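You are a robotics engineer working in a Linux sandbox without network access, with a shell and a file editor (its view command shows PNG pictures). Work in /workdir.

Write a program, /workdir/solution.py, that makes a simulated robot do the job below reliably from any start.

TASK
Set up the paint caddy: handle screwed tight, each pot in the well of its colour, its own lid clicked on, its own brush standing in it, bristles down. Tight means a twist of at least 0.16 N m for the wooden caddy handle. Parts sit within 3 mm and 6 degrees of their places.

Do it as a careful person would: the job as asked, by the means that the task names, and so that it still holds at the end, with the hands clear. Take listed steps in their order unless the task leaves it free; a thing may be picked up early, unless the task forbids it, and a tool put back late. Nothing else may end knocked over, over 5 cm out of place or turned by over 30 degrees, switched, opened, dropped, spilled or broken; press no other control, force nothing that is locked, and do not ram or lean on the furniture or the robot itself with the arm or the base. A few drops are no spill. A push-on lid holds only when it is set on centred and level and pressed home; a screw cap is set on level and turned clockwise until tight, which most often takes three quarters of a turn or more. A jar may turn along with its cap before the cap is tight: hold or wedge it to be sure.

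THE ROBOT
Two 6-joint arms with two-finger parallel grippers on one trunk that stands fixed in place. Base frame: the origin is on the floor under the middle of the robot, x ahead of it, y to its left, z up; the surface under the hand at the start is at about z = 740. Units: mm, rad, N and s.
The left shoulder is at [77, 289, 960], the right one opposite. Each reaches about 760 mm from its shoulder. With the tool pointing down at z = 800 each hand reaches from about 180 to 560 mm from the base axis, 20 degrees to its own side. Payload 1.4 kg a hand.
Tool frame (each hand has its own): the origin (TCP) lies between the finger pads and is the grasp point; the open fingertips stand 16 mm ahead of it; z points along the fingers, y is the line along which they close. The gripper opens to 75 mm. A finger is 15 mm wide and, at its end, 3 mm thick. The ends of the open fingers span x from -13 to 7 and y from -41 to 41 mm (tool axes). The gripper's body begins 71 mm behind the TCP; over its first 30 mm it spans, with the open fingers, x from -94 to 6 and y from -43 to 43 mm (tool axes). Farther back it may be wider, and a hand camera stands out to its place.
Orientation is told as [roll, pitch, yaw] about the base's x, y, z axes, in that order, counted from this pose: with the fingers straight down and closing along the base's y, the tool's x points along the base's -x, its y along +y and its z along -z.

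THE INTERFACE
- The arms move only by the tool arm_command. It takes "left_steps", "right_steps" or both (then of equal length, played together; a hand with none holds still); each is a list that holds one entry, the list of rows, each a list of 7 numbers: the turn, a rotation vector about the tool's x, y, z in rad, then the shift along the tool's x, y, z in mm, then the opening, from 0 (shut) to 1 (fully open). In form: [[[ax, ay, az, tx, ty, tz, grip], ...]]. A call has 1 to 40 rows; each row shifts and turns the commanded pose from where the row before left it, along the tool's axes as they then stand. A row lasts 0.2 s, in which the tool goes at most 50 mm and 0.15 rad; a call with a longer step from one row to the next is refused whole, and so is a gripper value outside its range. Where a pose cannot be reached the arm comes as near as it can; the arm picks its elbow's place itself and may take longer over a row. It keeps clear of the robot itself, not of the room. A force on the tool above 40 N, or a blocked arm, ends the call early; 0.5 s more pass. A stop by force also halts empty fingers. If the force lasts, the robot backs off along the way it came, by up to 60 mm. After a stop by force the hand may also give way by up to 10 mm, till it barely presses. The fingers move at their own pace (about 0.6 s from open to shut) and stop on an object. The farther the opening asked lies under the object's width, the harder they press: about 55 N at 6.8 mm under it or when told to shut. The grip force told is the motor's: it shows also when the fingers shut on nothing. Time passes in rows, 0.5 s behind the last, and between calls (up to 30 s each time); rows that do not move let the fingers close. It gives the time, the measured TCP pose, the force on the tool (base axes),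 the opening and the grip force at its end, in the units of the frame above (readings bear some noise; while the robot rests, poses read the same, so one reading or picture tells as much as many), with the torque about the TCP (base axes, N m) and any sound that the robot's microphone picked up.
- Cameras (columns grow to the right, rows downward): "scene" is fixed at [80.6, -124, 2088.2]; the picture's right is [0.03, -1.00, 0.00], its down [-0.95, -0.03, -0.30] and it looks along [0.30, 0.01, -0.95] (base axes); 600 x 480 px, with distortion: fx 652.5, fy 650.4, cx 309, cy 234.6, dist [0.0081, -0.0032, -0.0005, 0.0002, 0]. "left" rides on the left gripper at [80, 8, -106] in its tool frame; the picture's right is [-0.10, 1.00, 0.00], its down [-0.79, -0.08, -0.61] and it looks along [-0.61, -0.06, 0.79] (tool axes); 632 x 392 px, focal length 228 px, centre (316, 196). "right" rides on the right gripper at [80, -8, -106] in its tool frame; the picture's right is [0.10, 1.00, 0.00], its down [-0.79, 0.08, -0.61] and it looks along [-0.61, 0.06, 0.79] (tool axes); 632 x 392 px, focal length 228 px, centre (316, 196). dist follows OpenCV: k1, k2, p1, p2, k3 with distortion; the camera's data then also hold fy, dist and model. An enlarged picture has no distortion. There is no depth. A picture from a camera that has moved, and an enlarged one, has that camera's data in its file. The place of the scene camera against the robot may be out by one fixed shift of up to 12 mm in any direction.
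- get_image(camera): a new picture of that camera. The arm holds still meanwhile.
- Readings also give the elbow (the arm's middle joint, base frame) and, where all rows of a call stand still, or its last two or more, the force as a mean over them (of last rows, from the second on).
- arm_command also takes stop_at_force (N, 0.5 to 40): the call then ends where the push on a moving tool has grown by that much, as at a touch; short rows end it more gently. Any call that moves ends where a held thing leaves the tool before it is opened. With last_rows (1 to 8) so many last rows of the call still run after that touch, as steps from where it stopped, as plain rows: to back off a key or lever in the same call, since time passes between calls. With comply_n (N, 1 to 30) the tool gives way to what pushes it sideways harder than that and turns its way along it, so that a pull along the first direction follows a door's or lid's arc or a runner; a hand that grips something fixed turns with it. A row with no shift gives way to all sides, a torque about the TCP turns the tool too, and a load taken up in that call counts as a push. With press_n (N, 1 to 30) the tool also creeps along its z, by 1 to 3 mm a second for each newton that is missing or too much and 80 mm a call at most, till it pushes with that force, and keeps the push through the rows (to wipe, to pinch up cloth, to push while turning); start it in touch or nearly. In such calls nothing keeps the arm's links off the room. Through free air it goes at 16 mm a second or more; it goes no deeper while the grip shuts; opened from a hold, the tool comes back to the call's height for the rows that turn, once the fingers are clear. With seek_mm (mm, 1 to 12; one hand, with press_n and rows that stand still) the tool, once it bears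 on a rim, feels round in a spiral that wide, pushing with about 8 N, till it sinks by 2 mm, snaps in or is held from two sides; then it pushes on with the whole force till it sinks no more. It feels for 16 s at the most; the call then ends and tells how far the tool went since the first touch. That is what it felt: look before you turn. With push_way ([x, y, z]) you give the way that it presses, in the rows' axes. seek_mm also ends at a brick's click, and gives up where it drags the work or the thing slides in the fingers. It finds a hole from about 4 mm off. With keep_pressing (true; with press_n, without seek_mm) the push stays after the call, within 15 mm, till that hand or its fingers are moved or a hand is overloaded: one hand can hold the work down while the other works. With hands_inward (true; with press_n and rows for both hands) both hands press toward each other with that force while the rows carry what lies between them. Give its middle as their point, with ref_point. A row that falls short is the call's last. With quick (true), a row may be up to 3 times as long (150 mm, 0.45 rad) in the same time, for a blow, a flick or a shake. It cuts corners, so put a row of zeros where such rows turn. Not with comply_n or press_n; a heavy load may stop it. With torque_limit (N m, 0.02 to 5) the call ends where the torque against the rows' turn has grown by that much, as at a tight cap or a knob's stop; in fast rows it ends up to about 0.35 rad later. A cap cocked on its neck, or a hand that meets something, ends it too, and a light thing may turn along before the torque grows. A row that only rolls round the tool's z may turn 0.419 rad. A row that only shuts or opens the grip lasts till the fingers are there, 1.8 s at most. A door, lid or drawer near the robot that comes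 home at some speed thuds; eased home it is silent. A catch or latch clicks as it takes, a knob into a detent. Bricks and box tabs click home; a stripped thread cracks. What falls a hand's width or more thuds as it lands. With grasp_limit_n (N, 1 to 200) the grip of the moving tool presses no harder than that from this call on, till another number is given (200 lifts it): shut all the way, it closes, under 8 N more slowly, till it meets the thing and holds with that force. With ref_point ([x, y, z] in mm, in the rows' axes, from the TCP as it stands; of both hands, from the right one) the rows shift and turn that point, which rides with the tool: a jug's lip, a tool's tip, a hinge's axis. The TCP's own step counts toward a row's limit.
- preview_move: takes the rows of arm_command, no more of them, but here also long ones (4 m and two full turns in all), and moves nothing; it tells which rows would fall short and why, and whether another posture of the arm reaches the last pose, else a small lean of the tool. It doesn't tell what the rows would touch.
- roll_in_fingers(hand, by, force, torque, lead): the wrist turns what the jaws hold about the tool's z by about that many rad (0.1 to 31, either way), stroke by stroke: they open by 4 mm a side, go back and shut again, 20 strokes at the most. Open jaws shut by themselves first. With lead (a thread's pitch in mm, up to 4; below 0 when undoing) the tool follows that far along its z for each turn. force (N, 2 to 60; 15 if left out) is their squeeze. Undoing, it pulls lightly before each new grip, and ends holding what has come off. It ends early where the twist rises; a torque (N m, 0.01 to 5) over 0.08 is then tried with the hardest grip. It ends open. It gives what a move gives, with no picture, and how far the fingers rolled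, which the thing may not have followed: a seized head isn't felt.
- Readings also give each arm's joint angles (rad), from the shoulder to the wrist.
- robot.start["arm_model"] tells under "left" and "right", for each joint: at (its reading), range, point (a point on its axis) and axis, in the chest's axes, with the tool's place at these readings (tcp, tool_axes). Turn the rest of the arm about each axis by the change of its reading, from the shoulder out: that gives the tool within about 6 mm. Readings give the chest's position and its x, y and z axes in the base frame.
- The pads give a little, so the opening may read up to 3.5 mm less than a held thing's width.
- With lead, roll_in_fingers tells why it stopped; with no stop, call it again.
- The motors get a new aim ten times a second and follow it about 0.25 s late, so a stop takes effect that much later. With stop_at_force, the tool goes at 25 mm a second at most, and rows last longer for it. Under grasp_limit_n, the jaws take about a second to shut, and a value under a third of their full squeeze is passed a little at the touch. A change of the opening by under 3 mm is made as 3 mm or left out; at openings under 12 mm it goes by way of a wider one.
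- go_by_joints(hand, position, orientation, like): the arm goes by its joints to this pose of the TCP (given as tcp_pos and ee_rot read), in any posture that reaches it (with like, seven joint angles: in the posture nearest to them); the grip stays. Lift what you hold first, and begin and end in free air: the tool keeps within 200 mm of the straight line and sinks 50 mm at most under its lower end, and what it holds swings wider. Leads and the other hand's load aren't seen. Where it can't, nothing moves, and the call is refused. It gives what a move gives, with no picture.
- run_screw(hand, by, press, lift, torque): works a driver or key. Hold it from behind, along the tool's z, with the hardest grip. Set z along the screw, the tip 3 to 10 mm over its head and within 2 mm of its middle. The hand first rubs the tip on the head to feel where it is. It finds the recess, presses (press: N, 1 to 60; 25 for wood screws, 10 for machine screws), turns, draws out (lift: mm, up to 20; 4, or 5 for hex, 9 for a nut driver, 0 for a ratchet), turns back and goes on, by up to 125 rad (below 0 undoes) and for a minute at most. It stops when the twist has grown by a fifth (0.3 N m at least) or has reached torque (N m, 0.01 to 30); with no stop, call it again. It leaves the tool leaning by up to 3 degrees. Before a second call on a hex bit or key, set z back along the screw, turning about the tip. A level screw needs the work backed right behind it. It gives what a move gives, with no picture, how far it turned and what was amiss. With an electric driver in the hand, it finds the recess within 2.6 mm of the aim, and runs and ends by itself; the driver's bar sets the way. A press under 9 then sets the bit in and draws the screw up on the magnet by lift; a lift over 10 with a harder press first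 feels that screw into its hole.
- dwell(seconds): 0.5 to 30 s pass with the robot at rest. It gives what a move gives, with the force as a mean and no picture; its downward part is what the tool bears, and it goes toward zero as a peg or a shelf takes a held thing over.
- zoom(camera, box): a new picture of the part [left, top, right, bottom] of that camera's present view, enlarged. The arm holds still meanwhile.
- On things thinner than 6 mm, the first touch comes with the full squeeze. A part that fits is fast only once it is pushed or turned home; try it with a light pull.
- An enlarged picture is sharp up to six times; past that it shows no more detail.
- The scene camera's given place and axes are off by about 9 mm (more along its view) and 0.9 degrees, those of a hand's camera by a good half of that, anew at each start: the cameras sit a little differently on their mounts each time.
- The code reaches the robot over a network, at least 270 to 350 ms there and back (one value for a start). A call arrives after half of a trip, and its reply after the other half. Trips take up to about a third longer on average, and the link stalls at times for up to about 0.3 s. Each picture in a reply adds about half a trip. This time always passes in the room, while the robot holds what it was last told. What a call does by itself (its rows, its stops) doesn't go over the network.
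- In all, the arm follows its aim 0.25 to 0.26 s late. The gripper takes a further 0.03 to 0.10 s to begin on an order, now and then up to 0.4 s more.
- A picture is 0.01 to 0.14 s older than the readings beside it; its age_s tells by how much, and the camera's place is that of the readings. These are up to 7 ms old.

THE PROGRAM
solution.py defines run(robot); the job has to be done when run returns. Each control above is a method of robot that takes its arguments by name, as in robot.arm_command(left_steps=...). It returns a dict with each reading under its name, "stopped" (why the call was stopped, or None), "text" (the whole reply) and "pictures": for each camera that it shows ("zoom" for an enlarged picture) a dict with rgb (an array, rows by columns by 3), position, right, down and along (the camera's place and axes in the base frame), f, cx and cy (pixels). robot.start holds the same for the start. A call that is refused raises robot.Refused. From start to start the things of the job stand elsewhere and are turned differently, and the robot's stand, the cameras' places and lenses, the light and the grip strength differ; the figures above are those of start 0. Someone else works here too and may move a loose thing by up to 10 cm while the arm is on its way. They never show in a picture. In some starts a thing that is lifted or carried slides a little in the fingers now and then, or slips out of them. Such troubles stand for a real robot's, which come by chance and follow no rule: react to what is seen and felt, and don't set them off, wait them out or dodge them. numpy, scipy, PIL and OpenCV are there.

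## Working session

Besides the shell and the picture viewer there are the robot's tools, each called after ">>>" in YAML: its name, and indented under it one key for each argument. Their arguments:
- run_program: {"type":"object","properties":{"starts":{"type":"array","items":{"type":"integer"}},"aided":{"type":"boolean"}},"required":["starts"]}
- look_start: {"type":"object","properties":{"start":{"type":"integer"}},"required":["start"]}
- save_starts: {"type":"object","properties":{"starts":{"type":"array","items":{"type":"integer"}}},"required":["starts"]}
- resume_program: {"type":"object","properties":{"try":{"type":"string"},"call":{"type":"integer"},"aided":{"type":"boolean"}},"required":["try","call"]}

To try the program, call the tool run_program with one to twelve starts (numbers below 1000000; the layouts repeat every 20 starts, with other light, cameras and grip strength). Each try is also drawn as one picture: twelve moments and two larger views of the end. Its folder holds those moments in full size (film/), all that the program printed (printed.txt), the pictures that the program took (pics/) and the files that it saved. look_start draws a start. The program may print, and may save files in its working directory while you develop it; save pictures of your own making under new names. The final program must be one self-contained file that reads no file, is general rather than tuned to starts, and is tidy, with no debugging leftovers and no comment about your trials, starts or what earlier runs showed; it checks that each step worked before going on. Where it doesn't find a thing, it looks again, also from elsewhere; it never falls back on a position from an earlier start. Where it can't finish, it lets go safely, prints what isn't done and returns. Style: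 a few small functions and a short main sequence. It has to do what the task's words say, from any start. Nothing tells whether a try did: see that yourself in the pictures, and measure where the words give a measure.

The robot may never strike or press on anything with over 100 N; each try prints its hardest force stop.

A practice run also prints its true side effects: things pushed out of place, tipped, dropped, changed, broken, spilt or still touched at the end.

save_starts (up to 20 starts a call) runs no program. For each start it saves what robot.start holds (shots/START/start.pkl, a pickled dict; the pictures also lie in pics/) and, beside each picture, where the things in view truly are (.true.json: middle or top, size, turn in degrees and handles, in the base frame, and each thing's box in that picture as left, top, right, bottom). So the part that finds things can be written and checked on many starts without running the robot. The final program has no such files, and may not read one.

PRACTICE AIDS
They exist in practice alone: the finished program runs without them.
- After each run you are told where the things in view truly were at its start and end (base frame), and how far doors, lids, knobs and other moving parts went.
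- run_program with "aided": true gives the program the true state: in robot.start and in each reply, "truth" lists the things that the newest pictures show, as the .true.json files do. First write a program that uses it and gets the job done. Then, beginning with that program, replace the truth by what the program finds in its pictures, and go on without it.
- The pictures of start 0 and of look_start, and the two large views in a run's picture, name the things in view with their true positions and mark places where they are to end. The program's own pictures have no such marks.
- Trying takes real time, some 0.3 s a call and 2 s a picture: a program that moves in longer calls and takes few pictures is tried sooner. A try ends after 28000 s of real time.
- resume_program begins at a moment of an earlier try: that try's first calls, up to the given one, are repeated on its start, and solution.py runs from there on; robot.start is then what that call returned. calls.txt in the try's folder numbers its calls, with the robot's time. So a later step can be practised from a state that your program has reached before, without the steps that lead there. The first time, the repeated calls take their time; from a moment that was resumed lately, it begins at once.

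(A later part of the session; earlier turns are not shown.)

```bash
cd /workdir; for r in 140 147 145; do echo == $r; grep -v -E " (locate|perched|round|found|seated|see|at|width) " runs/047_start$r/log.txt | awk '/===== brown handle .* stop None/{f=1} /stroke/{f=0} f' | grep -v "slid?" | cut -c1-150 | head -48; done
```

```text
== 140
#136 ===== brown handle right tilt 30.0 stop None 
#146 held brown handle 127 0.82 [2.2 1.5 2.9] [ 0.6 -0.3] [334.4  40.3 837.4] 0.2 ([333.0, 41.0, 839.0], 52.0, 0)
#149 held brown handle 129 0.84 [2.3 1.5 2.8] [ 0.4 -0.1] [540.6 -74.7 858.8] 0.5 ([540.0, -73.0, 860.0], 81.0, 1)
#149 caddy 241 0.95 [-1.6 -0.6 -0.1] [535.2 -68.  771.6] -91.0 ([535.0, -65.0, 764.0], -91.0, 0)
#150    stray [-1.4  0.7  0. ] [0.4 0.9 0. ]
#152 held brown handle 124 0.81 [2.2 1.5 2.8] [ 0.4 -0.1] [538.6 -67.1 846.9] 0.4 ([538.0, -64.0, 848.0], 81.0, 1)
#152 caddy 234 1.0 [ 0.5 -0.1 -0.2] [535.1 -68.5 771.5] -91.0 ([535.0, -65.0, 764.0], -91.0, 0)
#153 down 10 [-0.5 -1.1 15. ] [2.4 0.5 1.3]
#154 press [-1.  -0.5 13.7] [-1.8 -1.2  3.1]
#155 more [-0.7 -0.2 14.2] [-2.8 -1.9  4.2]
#156    stray [-2.3 -0.9 -0. ] [1.1 0.5 0. ]
#158 held brown handle 124 0.82 [2.1 1.5 2.8] [ 0.5 -0.2] [538.8 -69.8 844.6] 0.4 ([538.0, -68.0, 846.0], 81.0, 1)
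#158 caddy 232 1.0 [-0.9 -0.1  0.4] [535.  -67.6 771.9] -90.9 ([535.0, -65.0, 764.0], -91.0, 0)
#159 down 10 [-2.1 -1.  13.4] [ 0.7 -1.2  7.2]
#160 press [-2.  -0.9 13.1] [-3.7 -2.4  3.8]
#161 more [-1.7 -0.8 13.7] [-3.8 -1.6  4.1]
#162    stray [-2.3 -0.6 -0. ] [1.6 0.9 0. ]
#164 held brown handle 122 0.8 [0.9 0.1 2.9] [-0.3  0.6] [538.4 -69.4 844.9] 1.5 ([537.0, -67.0, 844.0], 82.0, 2)
#164 caddy 228 0.99 [0.4 1.5 1.4] [536.5 -68.1 773.3] -91.0 ([535.0, -65.0, 764.0], -91.0, 0)
#165 down 10 [-1.4 -0.3 13.4] [2.9 0.4 1.9]
#166 press [-0.9  0.1 13. ] [-2.6 -0.7  3. ]
#167 more [-0.5 -0.8 12.2] [ 0.7 -0.3  9.4]
#168    stray [-1.1 -0.9 -0. ] [2.1 2.3 0. ]
#170 held brown handle 125 0.82 [0.8 0.2 2.9] [-0.3  0.6] [541.8 -68.5 847. ] 1.5 ([541.0, -66.0, 847.0], 81.0, 2)
#170 caddy 237 1.0 [-0.4 -1.3 -1. ] [535.2 -67.7 772.3] -91.0 ([535.0, -65.0, 764.0], -91.0, 0)
#171 down 10 [-2.  -2.1 14.3] [2.5 0.6 1.7]
#172 press [-2.7 -1.  13.1] [-3.4 -1.7  3.1]
#173 more [-2.7 -0.7 12.7] [ 0.4 -1.   9.7]
#174    stray [-1.5 -0.6  0. ] [ 1.7 -0.1  0. ]
#176 held brown handle 123 0.81 [ 0.2 -0.4  2.9] [-0.6  1. ] [540.1 -70.1 849.7] 0.8 ([538.0, -67.0, 849.0], 82.0, 2)
#176 caddy 239 1.0 [0.6 1.6 0.6] [536.8 -68.3 772.9] -91.0 ([535.0, -65.0, 764.0], -91.0, 0)
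#177 down 10 [-2.7 -1.  13.4] [ 0.  -0.1  6.6]
#178 press [-2.4 -1.8 13. ] [ 0.1 -0.4  8.8]
#179 more [-2.6 -0.5 12.1] [-0.1 -0.7  8.8]
#180    stray [-0.4 -1.2 -0. ] [0.6 1.4 0. ]
#182 held brown handle 121 0.79 [-0.1 -0.6  3. ] [-0.4  0.9] [541.5 -70.4 848.3] 0.6 ([541.0, -68.0, 848.0], 82.0, 2)
#182 caddy 235 0.99 [-0.8 -1.7 -0.2] [535.1 -67.5 772.7] -91.0 ([535.0, -65.0, 764.0], -91.0, 0)
#183 down 10 [-1.4  1.3 12.6] [ 1.3 -0.7  6.9]
#184 press [-0.1  0.1 13.3] [-3.7 -0.4  3. ]
#185 more [-0.1  0.2 13. ] [-4.1 -0.3  4.2]
#186    stray [-0.9 -1.6 -0. ] [3.  1.2 0. ]
#188 held brown handle 110 0.73 [-0.8 -1.5  0.6] [ 0.7 -0. ] [541.2 -71.9 843.2] 1.5 ([541.0, -68.0, 845.0], 82.0, 4)
#188 caddy 235 1.0 [0.  0.6 0.8] [535.7 -67.5 773.5] -91.0 ([535.0, -65.0, 764.0], -91.0, 0)
#189 down 10 [-1.9 -0.7 13.5] [ 2.6 -0.   2. ]
#190 press [-0.9 -0.5 13.1] [-2.9 -1.   3. ]
#191 more [-0.8 -0.5 12.8] [-2.2 -1.6  4.4]
#192    stray [-1.9  1.3 -0. ] [1.8 2.8 0. ]
#194 held brown handle 102 0.67 [-0.5 -1.2 -0.1] [ 0.5 -0. ] [539.8 -66.7 844.7] 1.6 ([539.0, -64.0, 847.0], 82.0, 4)
== 147
#136 ===== brown handle right tilt 15.0 stop None 
#148 held brown handle 134 1.0 [1.8 0.2 0.7] [-0.2 -0.3] [323.6  21.7 833. ] 0.6 ([318.0, 23.0, 835.0], 113.0, 1)
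#151 held brown handle 131 0.98 [1.7 0.2 0.7] [-0.2 -0.3] [469.2 -61.3 860.5] 0.3 ([465.0, -60.0, 861.0], 138.0, 1)
#151 caddy 174 0.92 [-0.5 -0.2  0.5] [463.6 -59.6 772.3] -91.2 ([459.0, -57.0, 764.0], -91.0, 0)
#152    stray [-0.4 -0.5 -0. ] [0.4 0.9 0. ]
#154 held brown handle 134 1.0 [1.7 0.2 0.7] [-0.2 -0.3] [467.5 -59.1 843.1] 0.3 ([464.0, -59.0, 844.0], 138.0, 0)
#154 caddy 169 0.98 [-1.2 -1.1  0.3] [462.6 -58.3 772.5] -91.1 ([459.0, -57.0, 764.0], -91.0, 0)
#155 down 10 [-1.3  1.4 12.8] [0.7 0.1 8.2]
#156 press [-0.3 -0.3 12.7] [-0.6  0.4  7.2]
#157 more [-0.5 -0.4 12.5] [-1.4  0.   7.4]
#158    stray [-0.5 -1.   0. ] [0.6 1.1 0. ]
#160 held brown handle 129 0.96 [1.7 0.2 0.7] [-0.2 -0.3] [467.  -58.8 848.4] 0.3 ([462.0, -57.0, 849.0], 138.0, 1)
#160 caddy 169 0.99 [1.7 1.2 0.3] [463.8 -60.1 772.8] -91.3 ([459.0, -57.0, 764.0], -91.0, 0)
#161 down 10 [-1.7 -1.1 12.6] [0.9 0.8 7.5]
#162 press [-1.7 -1.2 12.2] [-0.9 -0.2  6.3]
#163 more [-1.8 -1.1 11.9] [-0.2 -0.6  8.1]
#164    stray [ 0.  -0.6  0. ] [0.7 1.4 0. ]
#166 held brown handle 132 0.99 [1.6 0.2 0.8] [-0.1 -0.3] [469.3 -59.6 848.9] 0.1 ([465.0, -58.0, 850.0], 138.0, 0)
#166 caddy 171 0.94 [-0.4 -0.3 -0.7] [463.5 -59.7 772.1] -91.2 ([459.0, -57.0, 764.0], -91.0, 0)
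#167 down 10 [-0.8 -0.9 13. ] [ 0.1 -0.2  6.9]
#168 press [-0.9 -0.6 13. ] [ 0.8 -0.2  7.4]
#169 more [0.2 0.4 3.5] [ 0.8 -0.3  5.2]
#170 held brown handle 128 0.97 [2.1 0.7 0.8] [ 0.2 -0.6] [468.6 -58.3 830.4] 0.3 ([465.0, -57.0, 832.0], 138.0, 0)
== 145
#117 ===== brown handle left tilt 15.0 stop None 
#128 held brown handle 134 0.98 [ 0.3 -0.4 -9. ] [0.3 0.2] [331.6  18.5 830. ] 0.2 ([334.0, 19.0, 831.0], -83.0, 0)
#131 held brown handle 133 0.97 [ 0.8  0.2 -9.8] [ 0.5 -0.2] [460.6  60.2 858.6] 0.7 ([463.0, 60.0, 860.0], -12.0, 1)
#131 caddy 499 0.99 [0.4 0.1 0.3] [467.9  58.6 772.1] 91.5 ([471.0, 58.0, 764.0], 91.0, 0)
#132    stray [0.1 0.5 0. ] [ 0.9 -0.1  0. ]
#134 held brown handle 137 1.0 [ 0.8  0.2 -9.8] [ 0.5 -0.1] [462.3  59.4 847.4] 0.5 ([465.0, 59.0, 848.0], -12.0, 1)
#134 caddy 482 0.98 [-0.3  0.2  0.2] [467.7  58.3 772.3] 91.5 ([471.0, 58.0, 764.0], 91.0, 0)
#135 down 10 [-1.4  1.5 13.1] [ 0.5 -0.3  7.5]
#136 press [-1.   2.  12.9] [-2.4  1.5  3.9]
#137 more [-1.4  0.8 14.2] [-1.7  1.5  4.4]
#138    stray [-1.6 -0.1  0. ] [ 0.9 -0.3  0. ]
#140 held brown handle 132 0.96 [ 0.8  0.2 -9.9] [ 0.6 -0.1] [460.1  57.8 848.1] 0.4 ([463.0, 58.0, 848.0], -12.0, 1)
#140 caddy 486 0.98 [-1. -0.  1.] [467.7  57.4 773.3] 91.4 ([471.0, 58.0, 764.0], 91.0, 0)
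#141 down 10 [-1.5  1.5 12.6] [ 0.5 -0.4  7.6]
#142 press [-1.7  1.4 12.1] [-1.2  0.9  6. ]
#143 more [-0.5  0.6  2.5] [-0.4  0.3  5.4]
#144 held brown handle 130 0.96 [ 1.  -1.  -9.8] [-0.1 -0.2] [461.8  58.4 830.3] 0.3 ([465.0, 58.0, 832.0], -11.0, 0)
```

```bash
cd /workdir; wc -l src/*.py; cat src/p7_steps.py
```

```text
  305 src/p1_base.py
  153 src/p2_vision.py
  172 src/p3_things.py
   96 src/p4_world.py
  149 src/p5_cal.py
  212 src/p5_survey.py
  248 src/p6_moves.py
  364 src/p7_steps.py
   61 src/p8_main.py
 1760 total


# ---------------------------------------------------------------- handling

# Where to aim, in mm away from the camera and to its left: first for each kind, then on top of that try by try.
LEAD = {"handle": (0.9, -0.3), "pot": (0.3, 0), "lid": (-0.3, 0), "brush": (0, 0)}
TRIALS = np.array([(0, 0)] * 3 + [(1.3, 0), (-1.3, 0), (0, 1.3), (0, -1.3)] * 2 + [(2.6, 0), (-2.6, 0)])


def around(thing, margin):
    return np.vstack([thing.hull() + margin * way for way in np.r_[np.eye(3), -np.eye(3)]])


def sight(world, arm, part):
    """Measure where a resting part is. Returns the view."""
    view = look(arm, around(part, 14))
    fit = Fit(part, [view], part.pose, play(part, part.pose, 6), 10, world.things())
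    shot(view, 'see %s: %d %.2f' % (part.name, fit.count, fit.share), [fit], [(part, fit.pose)])  # DEV
    print('see', part.name, fit.count, round(fit.share, 2), difference(part.pose, fit.pose)[:3], apply(fit.pose, [0, 0, part.length / 2]), tru(part))  # DEV
    if not fit.good(20, 0.6):
        raise Trouble(f"the {part.name} is not where it was")
    part.pose = fit.pose
    return view


def sight_load(world, arm, view):
    """Measure how the part sits in the fingers: as it was gripped, unless it has slid. Tells if it is there."""
    part, guess, spread = arm.load, view.tool @ arm.gripped, np.array([1.5, 1.5, 1.5, 0.02, 0.02, 0])
    fit = Fit(part, [view], guess, spread, 5, world.things())
    if not fit.good(25, 0.8) or norm(difference(guess, fit.pose)[:5] / spread[:5]) > 3:
        slid = max((Fit(part, [view], guess, wide * spread, 4 * wide, world.things()) for wide in (3, 6)),
                   key=lambda fit: fit.count)
        print('  slid?', fit.count, round(fit.share, 2), difference(guess, fit.pose)[:5] / spread[:5], slid.count, round(slid.share, 2))  # DEV
        if slid.good(1.15 * fit.count + 3, 0.65):
            fit, arm.gripped = slid, inv(view.tool) @ slid.pose
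    d = difference(guess, fit.pose)  # DEV
    shot(view, 'held %s: %d %.2f' % (part.name, fit.count, fit.share), [fit], [(part, fit.pose)])  # DEV
    print('held', part.name, fit.count, round(fit.share, 2), d[:3], np.degrees(d[3:5]), apply(fit.pose, [0, 0, part.length / 2]), round(np.degrees(np.arccos(fit.pose[2, 2])), 1), tru(part))  # DEV
    if fit.good(15, 0.45):
        part.pose, arm.held = fit.pose, inv(view.tool) @ fit.pose
    return fit.good(15, 0.45) or fit.visible < 20


def sight_caddy_again(world, views):
    caddy = world.caddy
    fit = Fit(caddy, views, levelled(caddy.pose), [4, 4, 1, 0.004, 0.004, 0.03], 8, world.things())
    shot(views[0], 'caddy: %d %.2f' % (fit.count, fit.share), [fit], [(caddy, fit.pose)])  # DEV
    print('caddy', fit.count, round(fit.share, 2), difference(caddy.pose, fit.pose)[:3], fit.pose[:3, 3], ypr(fit.pose), tru(caddy))  # DEV
    if fit.good(40, 0.5):
        world.set_caddy(fit.pose)
    elif fit.visible > 60:
        raise Trouble("the caddy is not where it was")


def measure(world, arm):
    """Look at the load and at its place together. Returns the place."""
    part = arm.load
    seat = world.caddy.place(part)
    entry = apply(seat, ellipse(0, 0, 36, 36, 8)[0] + UP * (DESCENT[part.kind][0] - 22))
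    views = [look(arm), look(arm, np.vstack([around(part, 8), entry]))]
    if not sight_load(world, arm, views[1]):
        raise Trouble(f"the {part.name} is not seen in the fingers")
    sight_caddy_again(world, views)
    seat = world.caddy.place(part)
    if part.kind == "lid":
        pot = world.pots[COLOURS.index(part.tint)]
        fit = Fit(pot, views[1:], pot.pose, [1, 1, 0.5, 0.01, 0.01, 0], 4, world.things())
        shot(views[1], 'pot: %d %.2f' % (fit.count, fit.share), [fit], [(pot, fit.pose)])  # DEV
        print('pot', fit.count, round(fit.share, 2), apply(fit.pose, UP * 62) - apply(pot.pose, UP * 62))  # DEV
        if fit.good(20, 0.6):
            seat = shifted(seat, (apply(fit.pose, UP * pot.length) - apply(pot.pose, UP * pot.length)) * [1, 1, 0])
    return seat


def grasp(world, move):
    """Look at a part from close by and grip it. Returns the tool's pose."""
    part, arm, lift = move.part, move.arm, LIFT[move.part.kind]
    grip = inv(part.pose) @ move.take
    for other in world.arms:
        if other is not arm:
            park(world, other)
    arm.opening = wide = opening_for(part, part.pose, move.grasp.width, move.grasp.room)
    travel(world, arm, withdrawn(move.take, lift))
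    sight(world, arm, part)
    arm.line(withdrawn(part.pose @ grip, 0.75 * lift), 5)
    sight(world, arm, part)
    T = part.pose @ grip
    if arm.room(T) < -0.04 or world.gap(arm, shifted(T, UP * (move.take - T)[2, 3]), arm.opening, [part]) < -5:
        raise Trouble(f"no room to take the {part.name}")
    arm.line(withdrawn(T, 12), 6)
    for within in (3, 4, 6):
        arm.line(T, 3)
        print('at', arm.tool[:3, 3] - T[:3, 3], arm.force)  # DEV
        if norm(arm.tool[:3, 3] - T[:3, 3]) < within:
            break
    else:
        raise Trouble(f"the fingers did not get around the {part.name}")
    held = inv(arm.tool) @ part.pose
    arm.grip(0, grasp_limit_n=SQUEEZE[part.kind])
    print('width', arm.width)  # DEV
    if not -5 < arm.width - move.grasp.width < 3:
        arm.grip(wide)
        raise Trouble(f"the fingers missed the {part.name}")
    arm.held = arm.gripped = shifted(held, [0, (inv(T) @ part.pose - held)[1, 3], 0])
    return T


def take(world, move):
    """Grip a part, lift it and see how it is held."""
    part, arm, T = move.part, move.arm, grasp(world, move)
    arm.load, part.home = part, part.pose
    arm.line(shifted(T, UP * headroom(world, part, part.pose)), 8)
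    sight_load(world, arm, look(arm, around(part, 12)))


def let_go(world, arm):
    """Open the fingers, rise, and make sure that the part stays."""
    part = arm.load
    arm.press(arm.tool, 0)
    arm.load = None
    arm.grip(opening_for(part, part.pose, arm.width, 5.5))
    arm.line(withdrawn(arm.tool, LIFT[part.kind]), 6)


def set_down(world, arm, stop, T):
    part = arm.load
    travel(world, arm, shifted(T, UP * LIFT[part.kind]))
    sight_load(world, arm, look(arm, around(part, 12)))
    T = carrying(arm.tool, arm.held, stop)
    arm.line(shifted(T, UP * 8), 5)
    arm.line(shifted(T, -UP), 2)
    arm.press(T, 2)
    print('set', arm.tool[:3, 3] - T[:3, 3], arm.force)  # DEV
    let_go(world, arm)
    standing = part.kind in HOLLOW and upright(stop)
    rest = pose(p=UP * TABLE) if standing else stop
    part.pose = grounded(part, part.pose, rest)
    view = sight(world, arm, part)
    part.pose = grounded(part, part.pose, rest)
    if standing and not upright(part.home) and not right_way_round(part, part.pose, [view], []):
        part.pose = flipped(part, part.pose)


def aim_at(world, arm):
    """The tool's pose with its load in place, measured from where it is."""
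    T = carrying(arm.tool, arm.held, measure(world, arm))
    if arm.room(T) < -0.04 or world.gap(arm, T, arm.width + 6, [arm.load]) < -4:
        raise Trouble(f"the {arm.load.name} sits askew in the fingers")
    return T


def lower(arm, T, above, stops, most):
    """Lower the tool toward T by stages, then push while it sinks. Tells if it is at most this high over T."""
    for start, stop in zip([above] + stops, stops):
        arm.follow(arm.joints(between(shifted(T, UP * start), shifted(T, UP * stop), 3)))
        print('down', stop, arm.tool[:3, 3] - T[:3, 3], arm.force)  # DEV
        if arm.tool[2, 3] - T[2, 3] > stop + 5:
            break
    for push in (3, 4, 5, 5):
        before = arm.tool[2, 3]
        arm.press(T, push)
        print('press' if push == 3 else 'more', arm.tool[:3, 3] - T[:3, 3], arm.force)  # DEV
        if arm.tool[2, 3] - T[2, 3] < most:
            return True
        if push > 3 and before - arm.tool[2, 3] < 1.5:
            break
    return False


def click(arm, T):
    """Press the lid home, ever harder. Tells if it was heard to snap."""
    arm.grip(0, grasp_limit_n=200)
    with suppress(Trouble):
        for push in (10, 16, 20, 24, 28):
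            if "snap" not in arm.heard:
                arm.press(T, push)
                print('click', push, arm.tool[:3, 3] - T[:3, 3], arm.force, arm.heard)  # DEV
    return "snap" in arm.heard


def threaded(world, arm):
    """Whether the lowered handle is seen on its stud, not beside it."""
    sight_load(world, arm, look(arm, around(arm.load, 12)))
    return norm((arm.load.pose - world.caddy.place(arm.load))[:2, 3]) < 5


def insert(world, arm, T):
    """Lower the load into its place, trying anew where it lands on a rim."""
    part, strays, arm.heard = arm.load, [], ""
    above = DESCENT[part.kind][0]
    travel(world, arm, shifted(T, UP * (above + 14)))
    T = aim_at(world, arm)
    ahead = unit((T[:3, 3] - (T @ arm.eye)[:3, 3]) * [1, 1, 0])
    for lead in (TRIALS + LEAD[part.kind]) @ [ahead, np.cross(UP, ahead)]:
        offset = lead - np.sum(strays, 0) / (len(strays) + 1)
        top, hover = (shifted(T, offset + UP * height) for height in (above + 9, above))
        if arm.drift >= 1000:
            arm.line(top, 5)
            arm.anchor()
        arm.follow(arm.joints(np.concatenate([between(arm.tool, top, 5), between(top, hover, 3)])))
        strays.append((arm.tool - hover)[:3, 3] * [1, 1, 0])
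        print('   stray', strays[-1], offset)  # DEV
        T = aim_at(world, arm)
        aim = shifted(T, lead - np.sum(strays, 0) / (len(strays) + 1))
        if (lower(arm, aim, *DESCENT[part.kind]) and (part.kind != "lid" or click(arm, aim))
                and (part.kind != "handle" or threaded(world, arm))):
            return T
    raise Trouble(f"the {part.name} does not go in")


def turn_once(arm, arc, running):
    """One stroke, in a grip light enough to slip. While the twist is up, it goes on in small firm nudges.

    running collects the twists of free turning. Tells if the handle got tight.
    """
    done, firm = 0, False
    twists = []  # DEV
    while done < len(arc) - 1:
        piece = arc[done + 1:done + 2] if firm else arc[done + 1:done + 7]
        arm.follow(arm.joints(piece[::-2][::-1]), 9 if firm else 5)
        done, rise = done + len(piece), arm.twist - np.median(running)
        twists.append(arm.twist * (-1 if firm else 1))  # DEV
        if firm and rise > 0.28:
            print('nudge', np.round(np.array(twists) * 100), arm.twist)  # DEV
            return True
        if firm != (rise > 0.12):
            firm = not firm
            arm.grip(0, grasp_limit_n=40 if firm else 20)
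        running += [arm.twist] * (not firm)
    print('stroke', np.round(np.array(twists) * 100), arm.tool[:3, 3] - arc[-1][:3, 3], arm.force, arm.width)  # DEV
    return False


def screw(world, arm, T, steps):
    """Turn the handle clockwise from T, stroke by stroke, until it is tight."""
    handle, held, running = world.handle, arm.held, [0.08]
    arm.load = None
    for count in range(int(450 / steps) + 2):
        seat = world.caddy.place(handle)
        T, axis = carrying(T, held, shifted(seat, UP * 3)), pose(p=seat[:3, 3])
        arc = axis @ pose(about(2, np.radians(-2.5 * np.arange(2 * steps - 3)))) @ inv(axis) @ T
        if count:
            arm.settle(T)
        arm.grip(0, grasp_limit_n=20)
        if not 30 < arm.width < 39:
            raise Trouble("the fingers missed the handle")
        if turn_once(arm, arc, running):
            draw_near(world, arm)
            arm.load = handle
            return
        arm.press(arc[-1], 0)
        arm.grip(56)
        arm.follow(arm.joints(np.concatenate([arc[::-4], [T]])))
        handle.pose = shifted(seat, UP * 2)
        held = shifted(held, [-3, 0, 7] - apply(held, UP * GRIPS["handle"][0][0]))       # in case it had slid
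        sight_caddy_again(world, [look(arm)])
        print('   ', tru(handle))  # DEV
    raise Trouble("the handle does not get tight")


def draw_near(world, arm):
    """Pull a far caddy a little nearer by its tight handle, so that its lids can be reached and pressed."""
    caddy, T = world.caddy, arm.tool
    way = max((min(((hand.shoulder - caddy.place(pot)[:3, 3]) * [1, 1, 0] for hand in world.arms), key=norm)
               for pot in world.pots), key=norm)
    others = np.vstack([thing.hull() for thing in world.things() if thing not in (caddy, world.handle)])
    for pull in np.outer((40, 30, 20), unit(way)) if norm(way) > 605 else []:
        goal = shifted(T, pull)
        if (caddy.distance(others - pull).min() > 3 and arm.room(goal) > 0.04
                and world.gap(arm, goal, 60, [caddy, world.handle]) > 3):
            arm.press(T, 0)
            arm.line(shifted(goal, UP * 3), 2)
            print('drawn', pull, (arm.tool - T)[:3, 3], arm.force)  # DEV
            world.set_caddy(shifted(caddy.pose, (arm.tool - T)[:3, 3] * [1, 1, 0]))
            return


def check(world, arm, part):
    """Make sure by sight that a part sits in its place."""
    part.pose = world.caddy.place(part)
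    views = [look(arm), look(arm, around(part, 14))]
    sight_caddy_again(world, views)
    seat = world.caddy.place(part)
    fit = Fit(part, views[1:], seat, [2, 2, 3, 0.04, 0.04, 0], 6, world.things())
    shot(views[1], 'check %s: %d %.2f' % (part.name, fit.count, fit.share), [fit], [(part, fit.pose)])  # DEV
    d = difference(seat, fit.pose); print('CHECK', part.name, fit.count, round(fit.share, 2), d[:3], np.degrees(d[3:5]), tru(part))  # DEV
    if not fit.good(15, 0.5):
        raise Trouble(f"the {part.name} is not in its place")


def deliver(world, arm):
    """Put the load in its place and make it fast."""
    part = arm.load
    if part is world.handle:
        run = stroke(world, arm, inv(arm.held))
        T = run[0] if len(run) else None
    else:
        _, T = rate(world, arm, part, world.caddy.place(part), inv(arm.held), arm.width + 9)
    if T is None:
        raise Trouble(f"no room to place the {part.name}")
    T = insert(world, arm, T)
    if part is world.handle:
        screw(world, arm, T, len(run))
    leave(world, arm)


def leave(world, arm):
    part = arm.load
    world.seated.append(part)
    let_go(world, arm)
    check(world, arm, part)


def screw_on(world):
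    """Tighten a handle that already stands on its thread."""
    holds = last_holds(world, world.handle)
    if not holds:
        raise Trouble("there is no room to turn the handle")
    arm, k = next(iter(holds))
    hold = grasps(world.handle)[k]
    run = stroke(world, arm, hold.pose)
    screw(world, arm, grasp(world, Move(world.handle, arm, hold, run[0], None, None)), len(run))
    leave(world, arm)


def carry_out(world, move):
    keep(world)  # DEV
    print('=====', move.part.name, move.arm.side, 'tilt', np.degrees(np.arccos(-move.take[2, 2])).round(), 'stop', move.stop if move.stop is None else move.stop[:3, 3], 'BOLD' * world.bold)  # DEV
    if move.part in world.seated:
        world.seated.remove(move.part)
    take(world, move)
    if move.stop is None:
        deliver(world, move.arm)
    else:
        move.part.stops.append(move.stop)
        set_down(world, move.arm, move.stop, move.leave)


def put_down(world, arm):
    """Free the hand by setting its load down as it is held: where it came from, upright, lying or at least low."""
    part, options = arm.load, []
    stops = [(part.home, 40)] * bool(world.caddy.distance(part.home[:3, 3]) > 10)
    for spot in free_spots(world, part):
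        stops += [(pose(p=spot), 40)] * (part.kind != "brush")
        stops += [(lying(part, spot, yaw), 20) for yaw in YAWS]
        stops += [(shifted(part.pose, spot - part.hull()[np.argmin(part.hull()[:, 2])]), 0)]
    for stop, bonus in stops:
        merit, T = rate(world, arm, part, stop, inv(arm.held), opening_for(part, stop, arm.width))
        options.append((merit + bonus, stop, T))
    merit, stop, T = max(options, key=lambda option: option[0])
    if T is None:
        raise Trouble(f"there is nowhere to put the {part.name} down")
    set_down(world, arm, stop, T)


def back_off(world):
    """After a setback, get the hand that was at work empty and clear."""
    arm = world.active
    if arm.load:
        arm.line(shifted(arm.tool, UP * (20 + 60 * (arm.load.kind == "brush"))), 5)
        put_down(world, arm)
    elif arm.tool[2, 3] < 940:
        arm.grip(max(arm.opening, arm.width + 11))
        arm.line(withdrawn(arm.tool, 45), 6)
```

```bash
cd /workdir; cat src/p8_main.py; cat src/p6_moves.py
```

```text
# ---------------------------------------------------------------- the job

def bring_forward(world):
    """Set down in the open the pots and lids that would get hemmed in."""
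    world.bold = False
    for part in world.todo()[1:]:
        if part.kind in HOLLOW and part.pose is not None and stranded(world, part):
            move = next_move(world, part, False)
            if move:
                carry_out(world, move)


def assemble(world):
    """Put every part in its place, in order. A later part that lies on the caddy is taken off first."""
    handle, blocked = world.handle, None
    if handle not in world.seated and world.caddy.bears(handle) and upright(handle.pose):
        if norm((handle.pose - world.caddy.place(handle))[:3, 3]) < 12:
            screw_on(world)
    for _ in range(30):
        todo = world.todo()
        if todo:
            part = blocked or next(filter(world.caddy.bears, todo[1:]), todo[0])
            move = plan(world, part, part is todo[0])
            carry_out(world, move)
            blocked = None if move.part is part else part


def work(world):
    """Look, assemble and look again, until a look finds everything in place or nothing is gained."""
    best, fruitless = 0, 0
    while fruitless < 10:
        try:
            back_off(world)
            survey(world)
            if not world.todo():
                return
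            bring_forward(world)
            assemble(world)
        except (Trouble, world.active.robot.Refused) as trouble:
            print("Setback:", trouble)
            world.dead_ends.append(world.active.tool)
            _print("Setback:", str(trouble)[:70]); keep(world)  # DEV
        fruitless = 0 if len(world.seated) > best else fruitless + 1
        best = max(best, len(world.seated))


def run(robot):
    robot = Spy(robot)  # DEV
    world = World(make_arms(robot))
    try:
        calibrate(world)
        work(world)
        back_off(world)
        park(world, world.active)
    except (Trouble, robot.Refused) as trouble:
        print("Giving up:", trouble)
    todo = [part.name for part in world.todo()]
    print("Not done: " + ", ".join(todo) if todo else "The caddy is set up.")
    _print("Not done:", todo)  # DEV


# ---------------------------------------------------------------- planning

GRIPS = {"pot": [(48, 6, 13), (53, 6, 13), (53, 10, 6), (14, 6, 13)],    # height on the part, on the pad; room a side
         "lid": [(14, 6, 9.5), (14, 10, 9.5), (16, 11, 6), (7, 11, 6)],
         "brush": [(122, 6, 12), (132, 6, 12), (128, 11, 6), (120, 13.5, 6)],
         "handle": [(90, 6, 12), (50, 8, 9), (90, 11, 6), (50, 11, 5)]}
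SQUEEZE = {"pot": 20, "lid": 30, "brush": 20, "handle": 45}
LIFT = {"pot": 45, "lid": 40, "brush": 60, "handle": 45}

# Heights of a part over its place: hovering, the stops on the way down, the most at which it is in.
DESCENT = {"handle": (21, [10], 10), "pot": (29, [16, 1], 6), "lid": (15, [4], 5.5), "brush": (89, [60, 30, 0], 12)}

YAWS = np.radians([180, 135, 225, 90, 270, 0, 45, 315])
CRAMPED = 100                  # merit lost by a pose with next to no room, which is used only if there is no other way

Grasp = namedtuple("Grasp", "pose width room cost")             # pose: of the tool in the part's frame
Move = namedtuple("Move", "part arm grasp take leave stop")     # take, leave: tool poses; stop: where on the table


def grasps(part):
    """The ways to hold a part, but for a turn about its axis."""
    found = []
    for rank, (height, depth, room) in enumerate(GRIPS[part.kind]):
        width = 2 * part.radius(height)
        balls = hand_balls("left", width + 5)
        for tilt in np.radians(np.arange(-180, 180, 7.5) if height < part.length / 2 - 1 else np.arange(-135, 136, 7.5)):
            G = tool_pose(UP * height, 0, tilt) @ pose(p=[3, 0, -depth])
            if (part.depth(apply(G, balls[:, :3])) - balls[:, 3]).min() > 0.5:
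                found.append(Grasp(G, width, room, 1.5 * rank + 5 * abs(tilt - 0.25)))
    return found


def opening_for(part, at, width, room=4.5):
    """How far the fingers open to pass over a part at this pose and reach a grip of this width."""
    return min((2 * part.profile[:, 1].max() if abs(at[2, 2]) > 0.5 else width) + 2 * room, 75)


def headroom(world, part, at):
    """The rise that frees a part at this pose."""
    return max(LIFT[part.kind], (DESCENT[part.kind][0] + 12) * (world.caddy.distance(at[:3, 3]) < 0))


def withdrawn(T, distance):
    """The tool drawn up by the steepest way on which open fingers pass what lies between them."""
    closing = T[..., :3, 1]
    return shifted(T, distance * unit(UP - closing * closing[..., 2:]))


def rate(world, arm, part, at, G, opening):
    """Of all turns of the tool pose G about the part at pose `at`, the best and its merit."""
    rise = headroom(world, part, at)
    T = at @ pose(about(2, np.radians(np.arange(0, 360, 6)))) @ G
    room = np.min([arm.room(stage) for stage in (T, withdrawn(T, rise), shifted(T, UP * rise))], 0)
    usable = (room > 0) & ((T @ arm.eye)[:, 2, 3] > TABLE + 20)
    if not usable.any():
        return -np.inf, None
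    T, room = T[usable], room[usable]
    gap = np.full(len(T), np.inf)
    for stage in [T, withdrawn(T, 0.4 * rise), withdrawn(T, rise)] + [shifted(T, UP * rise)] * (not upright(at)):
        clear = gap > -3
        if clear.any():
            gap[clear] = np.minimum(gap[clear], world.gap(arm, stage[clear], opening, [part]))
    merit = np.where(gap > -3, np.minimum(gap, 12) + 25 * np.minimum(room, 0.3), -np.inf)
    merit -= 0.5 * abs(arm.joints(T)[:, 5]) + 5 * abs(T[:, 2, 1]) + CRAMPED * ((gap < 1.5) | (room < 0.04))
    sights = np.linspace((T @ arm.eye)[:, :3, 3], T[:, :3, 3], 8, axis=1)[:, 1:-2]
    merit += 0.4 * np.clip(world.clearance(sights, 8, [part]), -15, 0)
    for end in world.dead_ends:
        merit -= 3 * (norm((T - end)[:, :3, 3], axis=1) < 110) * (norm((T - end)[:, :3, :3], axis=(1, 2)) < 0.7)
    return merit.max(), T[np.argmax(merit)] if merit.max() > -np.inf else None


def choices(world, part, at, end, among=None):
    """The usable holds at one end of a move ("taking" or "leaving"): {(arm, grasp number): (merit, tool pose)}."""
    options, found = grasps(part), {}
    for arm, k in among if among is not None else product(world.arms, range(len(options))):
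        opening = opening_for(part, at, options[k].width, options[k].room if end == "taking" else 4.5)
        merit, T = rate(world, arm, part, at, options[k].pose, opening)
        if merit > (-np.inf if world.bold else -CRAMPED / 2):
            found[arm, k] = merit - 0.6 * options[k].cost, T
    return found


def best_move(part, takes, leaves, stop):
    """The best move by a grasp that serves at both ends, or None."""
    both = {key: (takes[key][0], leaves[key][0]) for key in takes if key in leaves}
    if not both:
        return None
    key = max(both, key=lambda key: min(both[key]) + 0.3 * sum(both[key]))
    return Move(part, key[0], grasps(part)[key[1]], takes[key][1], leaves[key][1], stop)


def overhang(arm, T):
    """How far the fingers reach out from the wrist, which limits how hard they can press down."""
    return norm((T[:3, 3] - frames(arm.side, arm.joints(T))[1][3])[:2])


def last_holds(world, part):
    """The holds with which a part can be put in its place."""
    if part is world.handle:
        runs = {(arm, k): (stroke(world, arm, grasp.pose), grasp.cost)
                for arm, (k, grasp) in product(world.arms, enumerate(grasps(part))) if grasp.width > 30}
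        holds = {key: (min(len(run), 20) - 2 * cost, run[0]) for key, (run, cost) in runs.items() if len(run)}
        return dict(sorted(holds.items(), key=lambda item: -item[1][0])[:20 if world.bold else 1])
    holds = choices(world, part, world.caddy.place(part), "leaving")
    if part.kind != "lid" or not holds or world.bold:
        return holds
    spans = {key: overhang(key[0], T) for key, (_, T) in holds.items()}
    return {key: holds[key] for key in holds if spans[key] < max(110, min(spans.values()) + 10)}


def upright_stops(world, part, leaves):
    """The stops from which a pot or lid can go to its place. A fallen one may be let go a little tipped."""
    for spot in free_spots(world, part) if part.kind != "brush" else []:
        if choices(world, part, pose(p=spot), "taking", leaves):
            yield pose(p=spot)
            for yaw in YAWS if part.kind in HOLLOW and not upright(part.pose) else []:
                yield pose(about(2, yaw) @ about(1, 0.3), spot + UP * 0.3 * part.radius(0))


def next_move(world, part, direct):
    """The next move toward the part's place: straight there, or by a new stop on the table, upright or lying."""
    takes, leaves = choices(world, part, part.pose, "taking"), last_holds(world, part)
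    if not takes or not leaves:
        return None
    if direct and (upright(part.pose) or part.kind not in HOLLOW) and best_move(part, takes, leaves, None):
        return best_move(part, takes, leaves, None)

    def new(stop):
        return not any(norm((stop - old)[:3, 3]) < 25 and stop[:3, 2] @ old[:3, 2] > 0.9 for old in part.stops[-4:])

    onward = {} if part.kind in HOLLOW else dict(leaves)
    for stop in islice(filter(new, upright_stops(world, part, leaves)), 18):
        sets = choices(world, part, stop, "leaving")
        if best_move(part, takes, sets, stop):
            return best_move(part, takes, sets, stop)
        onward.update(sets)
    if upright(part.pose) and part.kind != "brush" or not onward:
        return None
    for stop in filter(new, (lying(part, spot, yaw) for spot, yaw in product(free_spots(world, part), YAWS))):
        move = best_move(part, takes, choices(world, part, stop, "leaving", takes), stop)
        if move and len(choices(world, part, stop, "taking", onward)) > (not world.bold):
            return move
    return None


def stranded(world, part):
    """Whether a part would be hard to take once those before it are in place."""
    with world.supposing({other: world.caddy.place(other) for other in world.parts[:world.parts.index(part)]}):
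        return len(choices(world, part, part.pose, "taking")) < 2


def clearing_move(world, part, kinds):
    """A move of something of these kinds that stands in this part's way, or None."""
    fixed = [part] + [thing for lid, pot in zip(world.lids, world.pots) if lid in world.seated for thing in (lid, pot)]
    fixed += [brush for brush in world.brushes if brush in world.seated]
    movable = [other for other in world.things() if other.kind in kinds and other not in fixed]
    ends = np.array([part.pose[:3, 3], world.caddy.place(part)[:3, 3]])
    movable = sorted(movable, key=lambda other: other.distance(ends).min())[:4]
    for group in [[other] for other in movable] + [movable]:
        with world.supposing({other: None for other in group}):
            helps = next_move(world, part, True)
        for other in group if helps else []:
            move = next_move(world, other, False)
            if move:
                return move
    return None


def plan(world, part, direct):
    """The move to make for this part: its own or a clearing one, with good room if that can be had."""
    if part.pose is None:
        raise Trouble(f"the {part.name} is not to be seen")
    for world.bold, kinds in ((False, HOLLOW), (True, (*HOLLOW, "brush"))):
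        move = next_move(world, part, direct) or clearing_move(world, part, kinds)
        if move:
            return move
    raise Trouble(f"there is no way to move the {part.name}")


def travel(world, arm, T):
    """Take the hand and its load to T by the lowest way that is clear."""
    arm.anchor()
    start, end = arm.q + arm.slack, arm.joints(T)

    def raised(T, height):
        inward = unit((arm.shoulder - T[:3, 3]) * [1, 1, 0]) * max(height - 40, 0) * 0.4
        return np.clip(arm.joints(shifted(T, UP * height + inward)), LOW + 0.03, HIGH - 0.03)

    def tightness(path):
        tools = arm.at(path)
        gap = world.gap(arm, tools, max(arm.opening, arm.width), [arm.load])
        if arm.load:
            points = apply(tools, arm.load.hull(arm.held))
            gap = np.minimum(gap, np.minimum(world.clearance(points, 0, [arm.load]), points[..., 2].min(-1) - TABLE))
        away = [norm(tools[:, :3, 3] - tools[k, :3, 3], axis=1) for k in (0, -1)]
        slope = 0.1 if world.surveyed else 0.6
        need = np.minimum.reduce([gap[0] - 2 + slope * away[0], gap[-1] - 2 + slope * away[1], 18 + 0 * gap])
        return (need - gap).max()

    ways = []
    for first, second in ((0, 0), (40, 40), (0, 80), (80, 0), (80, 80), (140, 60), (60, 140), (140, 140), (200, 200), (270, 270)):
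        stops = [start, raised(arm.tool, first), raised(T, second), end]
        path = np.vstack([start] + [np.linspace(a, b, int(abs(b - a).max() / 0.05) + 2)[1:]
                                    for a, b in zip(stops, stops[1:]) if abs(b - a).max() > 0.003])
        ways.append((tightness(path), path))
        if ways[-1][0] <= 0:
            break
    tight, path = min(ways, key=lambda way: way[0])
    if tight > 0: print('tight way', arm.side, round(tight, 1))  # DEV
    if tight > 15 and world.surveyed:
        raise Trouble("no clear way")
    world.active = arm
    arm.follow(np.vstack([path[1:3], path[4:-3:2], path[-2:]]))


def carrying(tool, held, goal):
    """The tool pose nearest to this one that puts a held part at goal."""
    axis = (tool @ held)[:3, 2]
    turn = unit(np.cross(axis, goal[:3, 2])) * np.arccos(np.clip(axis @ goal[:3, 2], -1, 1))
    T = pose(rot(turn)) @ tool
    return shifted(T, goal[:3, 3] - (T @ held)[:3, 3])


def free_spots(world, part):
    """Places on the table with room around them, those that both arms reach well first."""
    table = cv2.convexHull(np.float32(world.spots)[:, :2].copy())
    places = np.array([(x, y, TABLE + 10) for y, x in product(range(-400, 401, 20), range(290, 560, 20))
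                       if cv2.pointPolygonTest(table, (x, y), True) > -25])
    room = np.min([thing.distance(places) for thing in world.things(part)], 0)
    merit = 3 * np.minimum(room, 95) - 0.5 * norm(places[:, :2] - [340, 0.4 * world.caddy.pose[1, 3]], axis=1)
    spots = []
    for k in np.argsort(-merit):
        if room[k] > 45 and all(norm(places[k, :2] - spot[:2]) > 50 for spot in spots):
            spots.append(places[k] - 10 * UP)
    return spots[:8]


def stroke(world, arm, G):
    """The longest clockwise run of tool poses around the seated handle, 5 degrees apart, for a hold G."""
    T = pose(about(2, np.radians(np.arange(350, -350, -5))), world.caddy.place(world.handle)[:3, 3]) @ G
    free = np.minimum(arm.room(T), arm.room(shifted(T, UP * 45))) > 0.07
    if free.any():
        free[free] = world.gap(arm, T[free], 60, [world.handle]) > 8
    run = max(np.split(np.arange(len(T)), np.flatnonzero(np.diff(free)) + 1), key=lambda run: free[run].sum())
    spare = max(len(run) - 21, 0) // 2
    return T[run[spare:len(run) - spare]] if free[run].sum() > 5 else []
```

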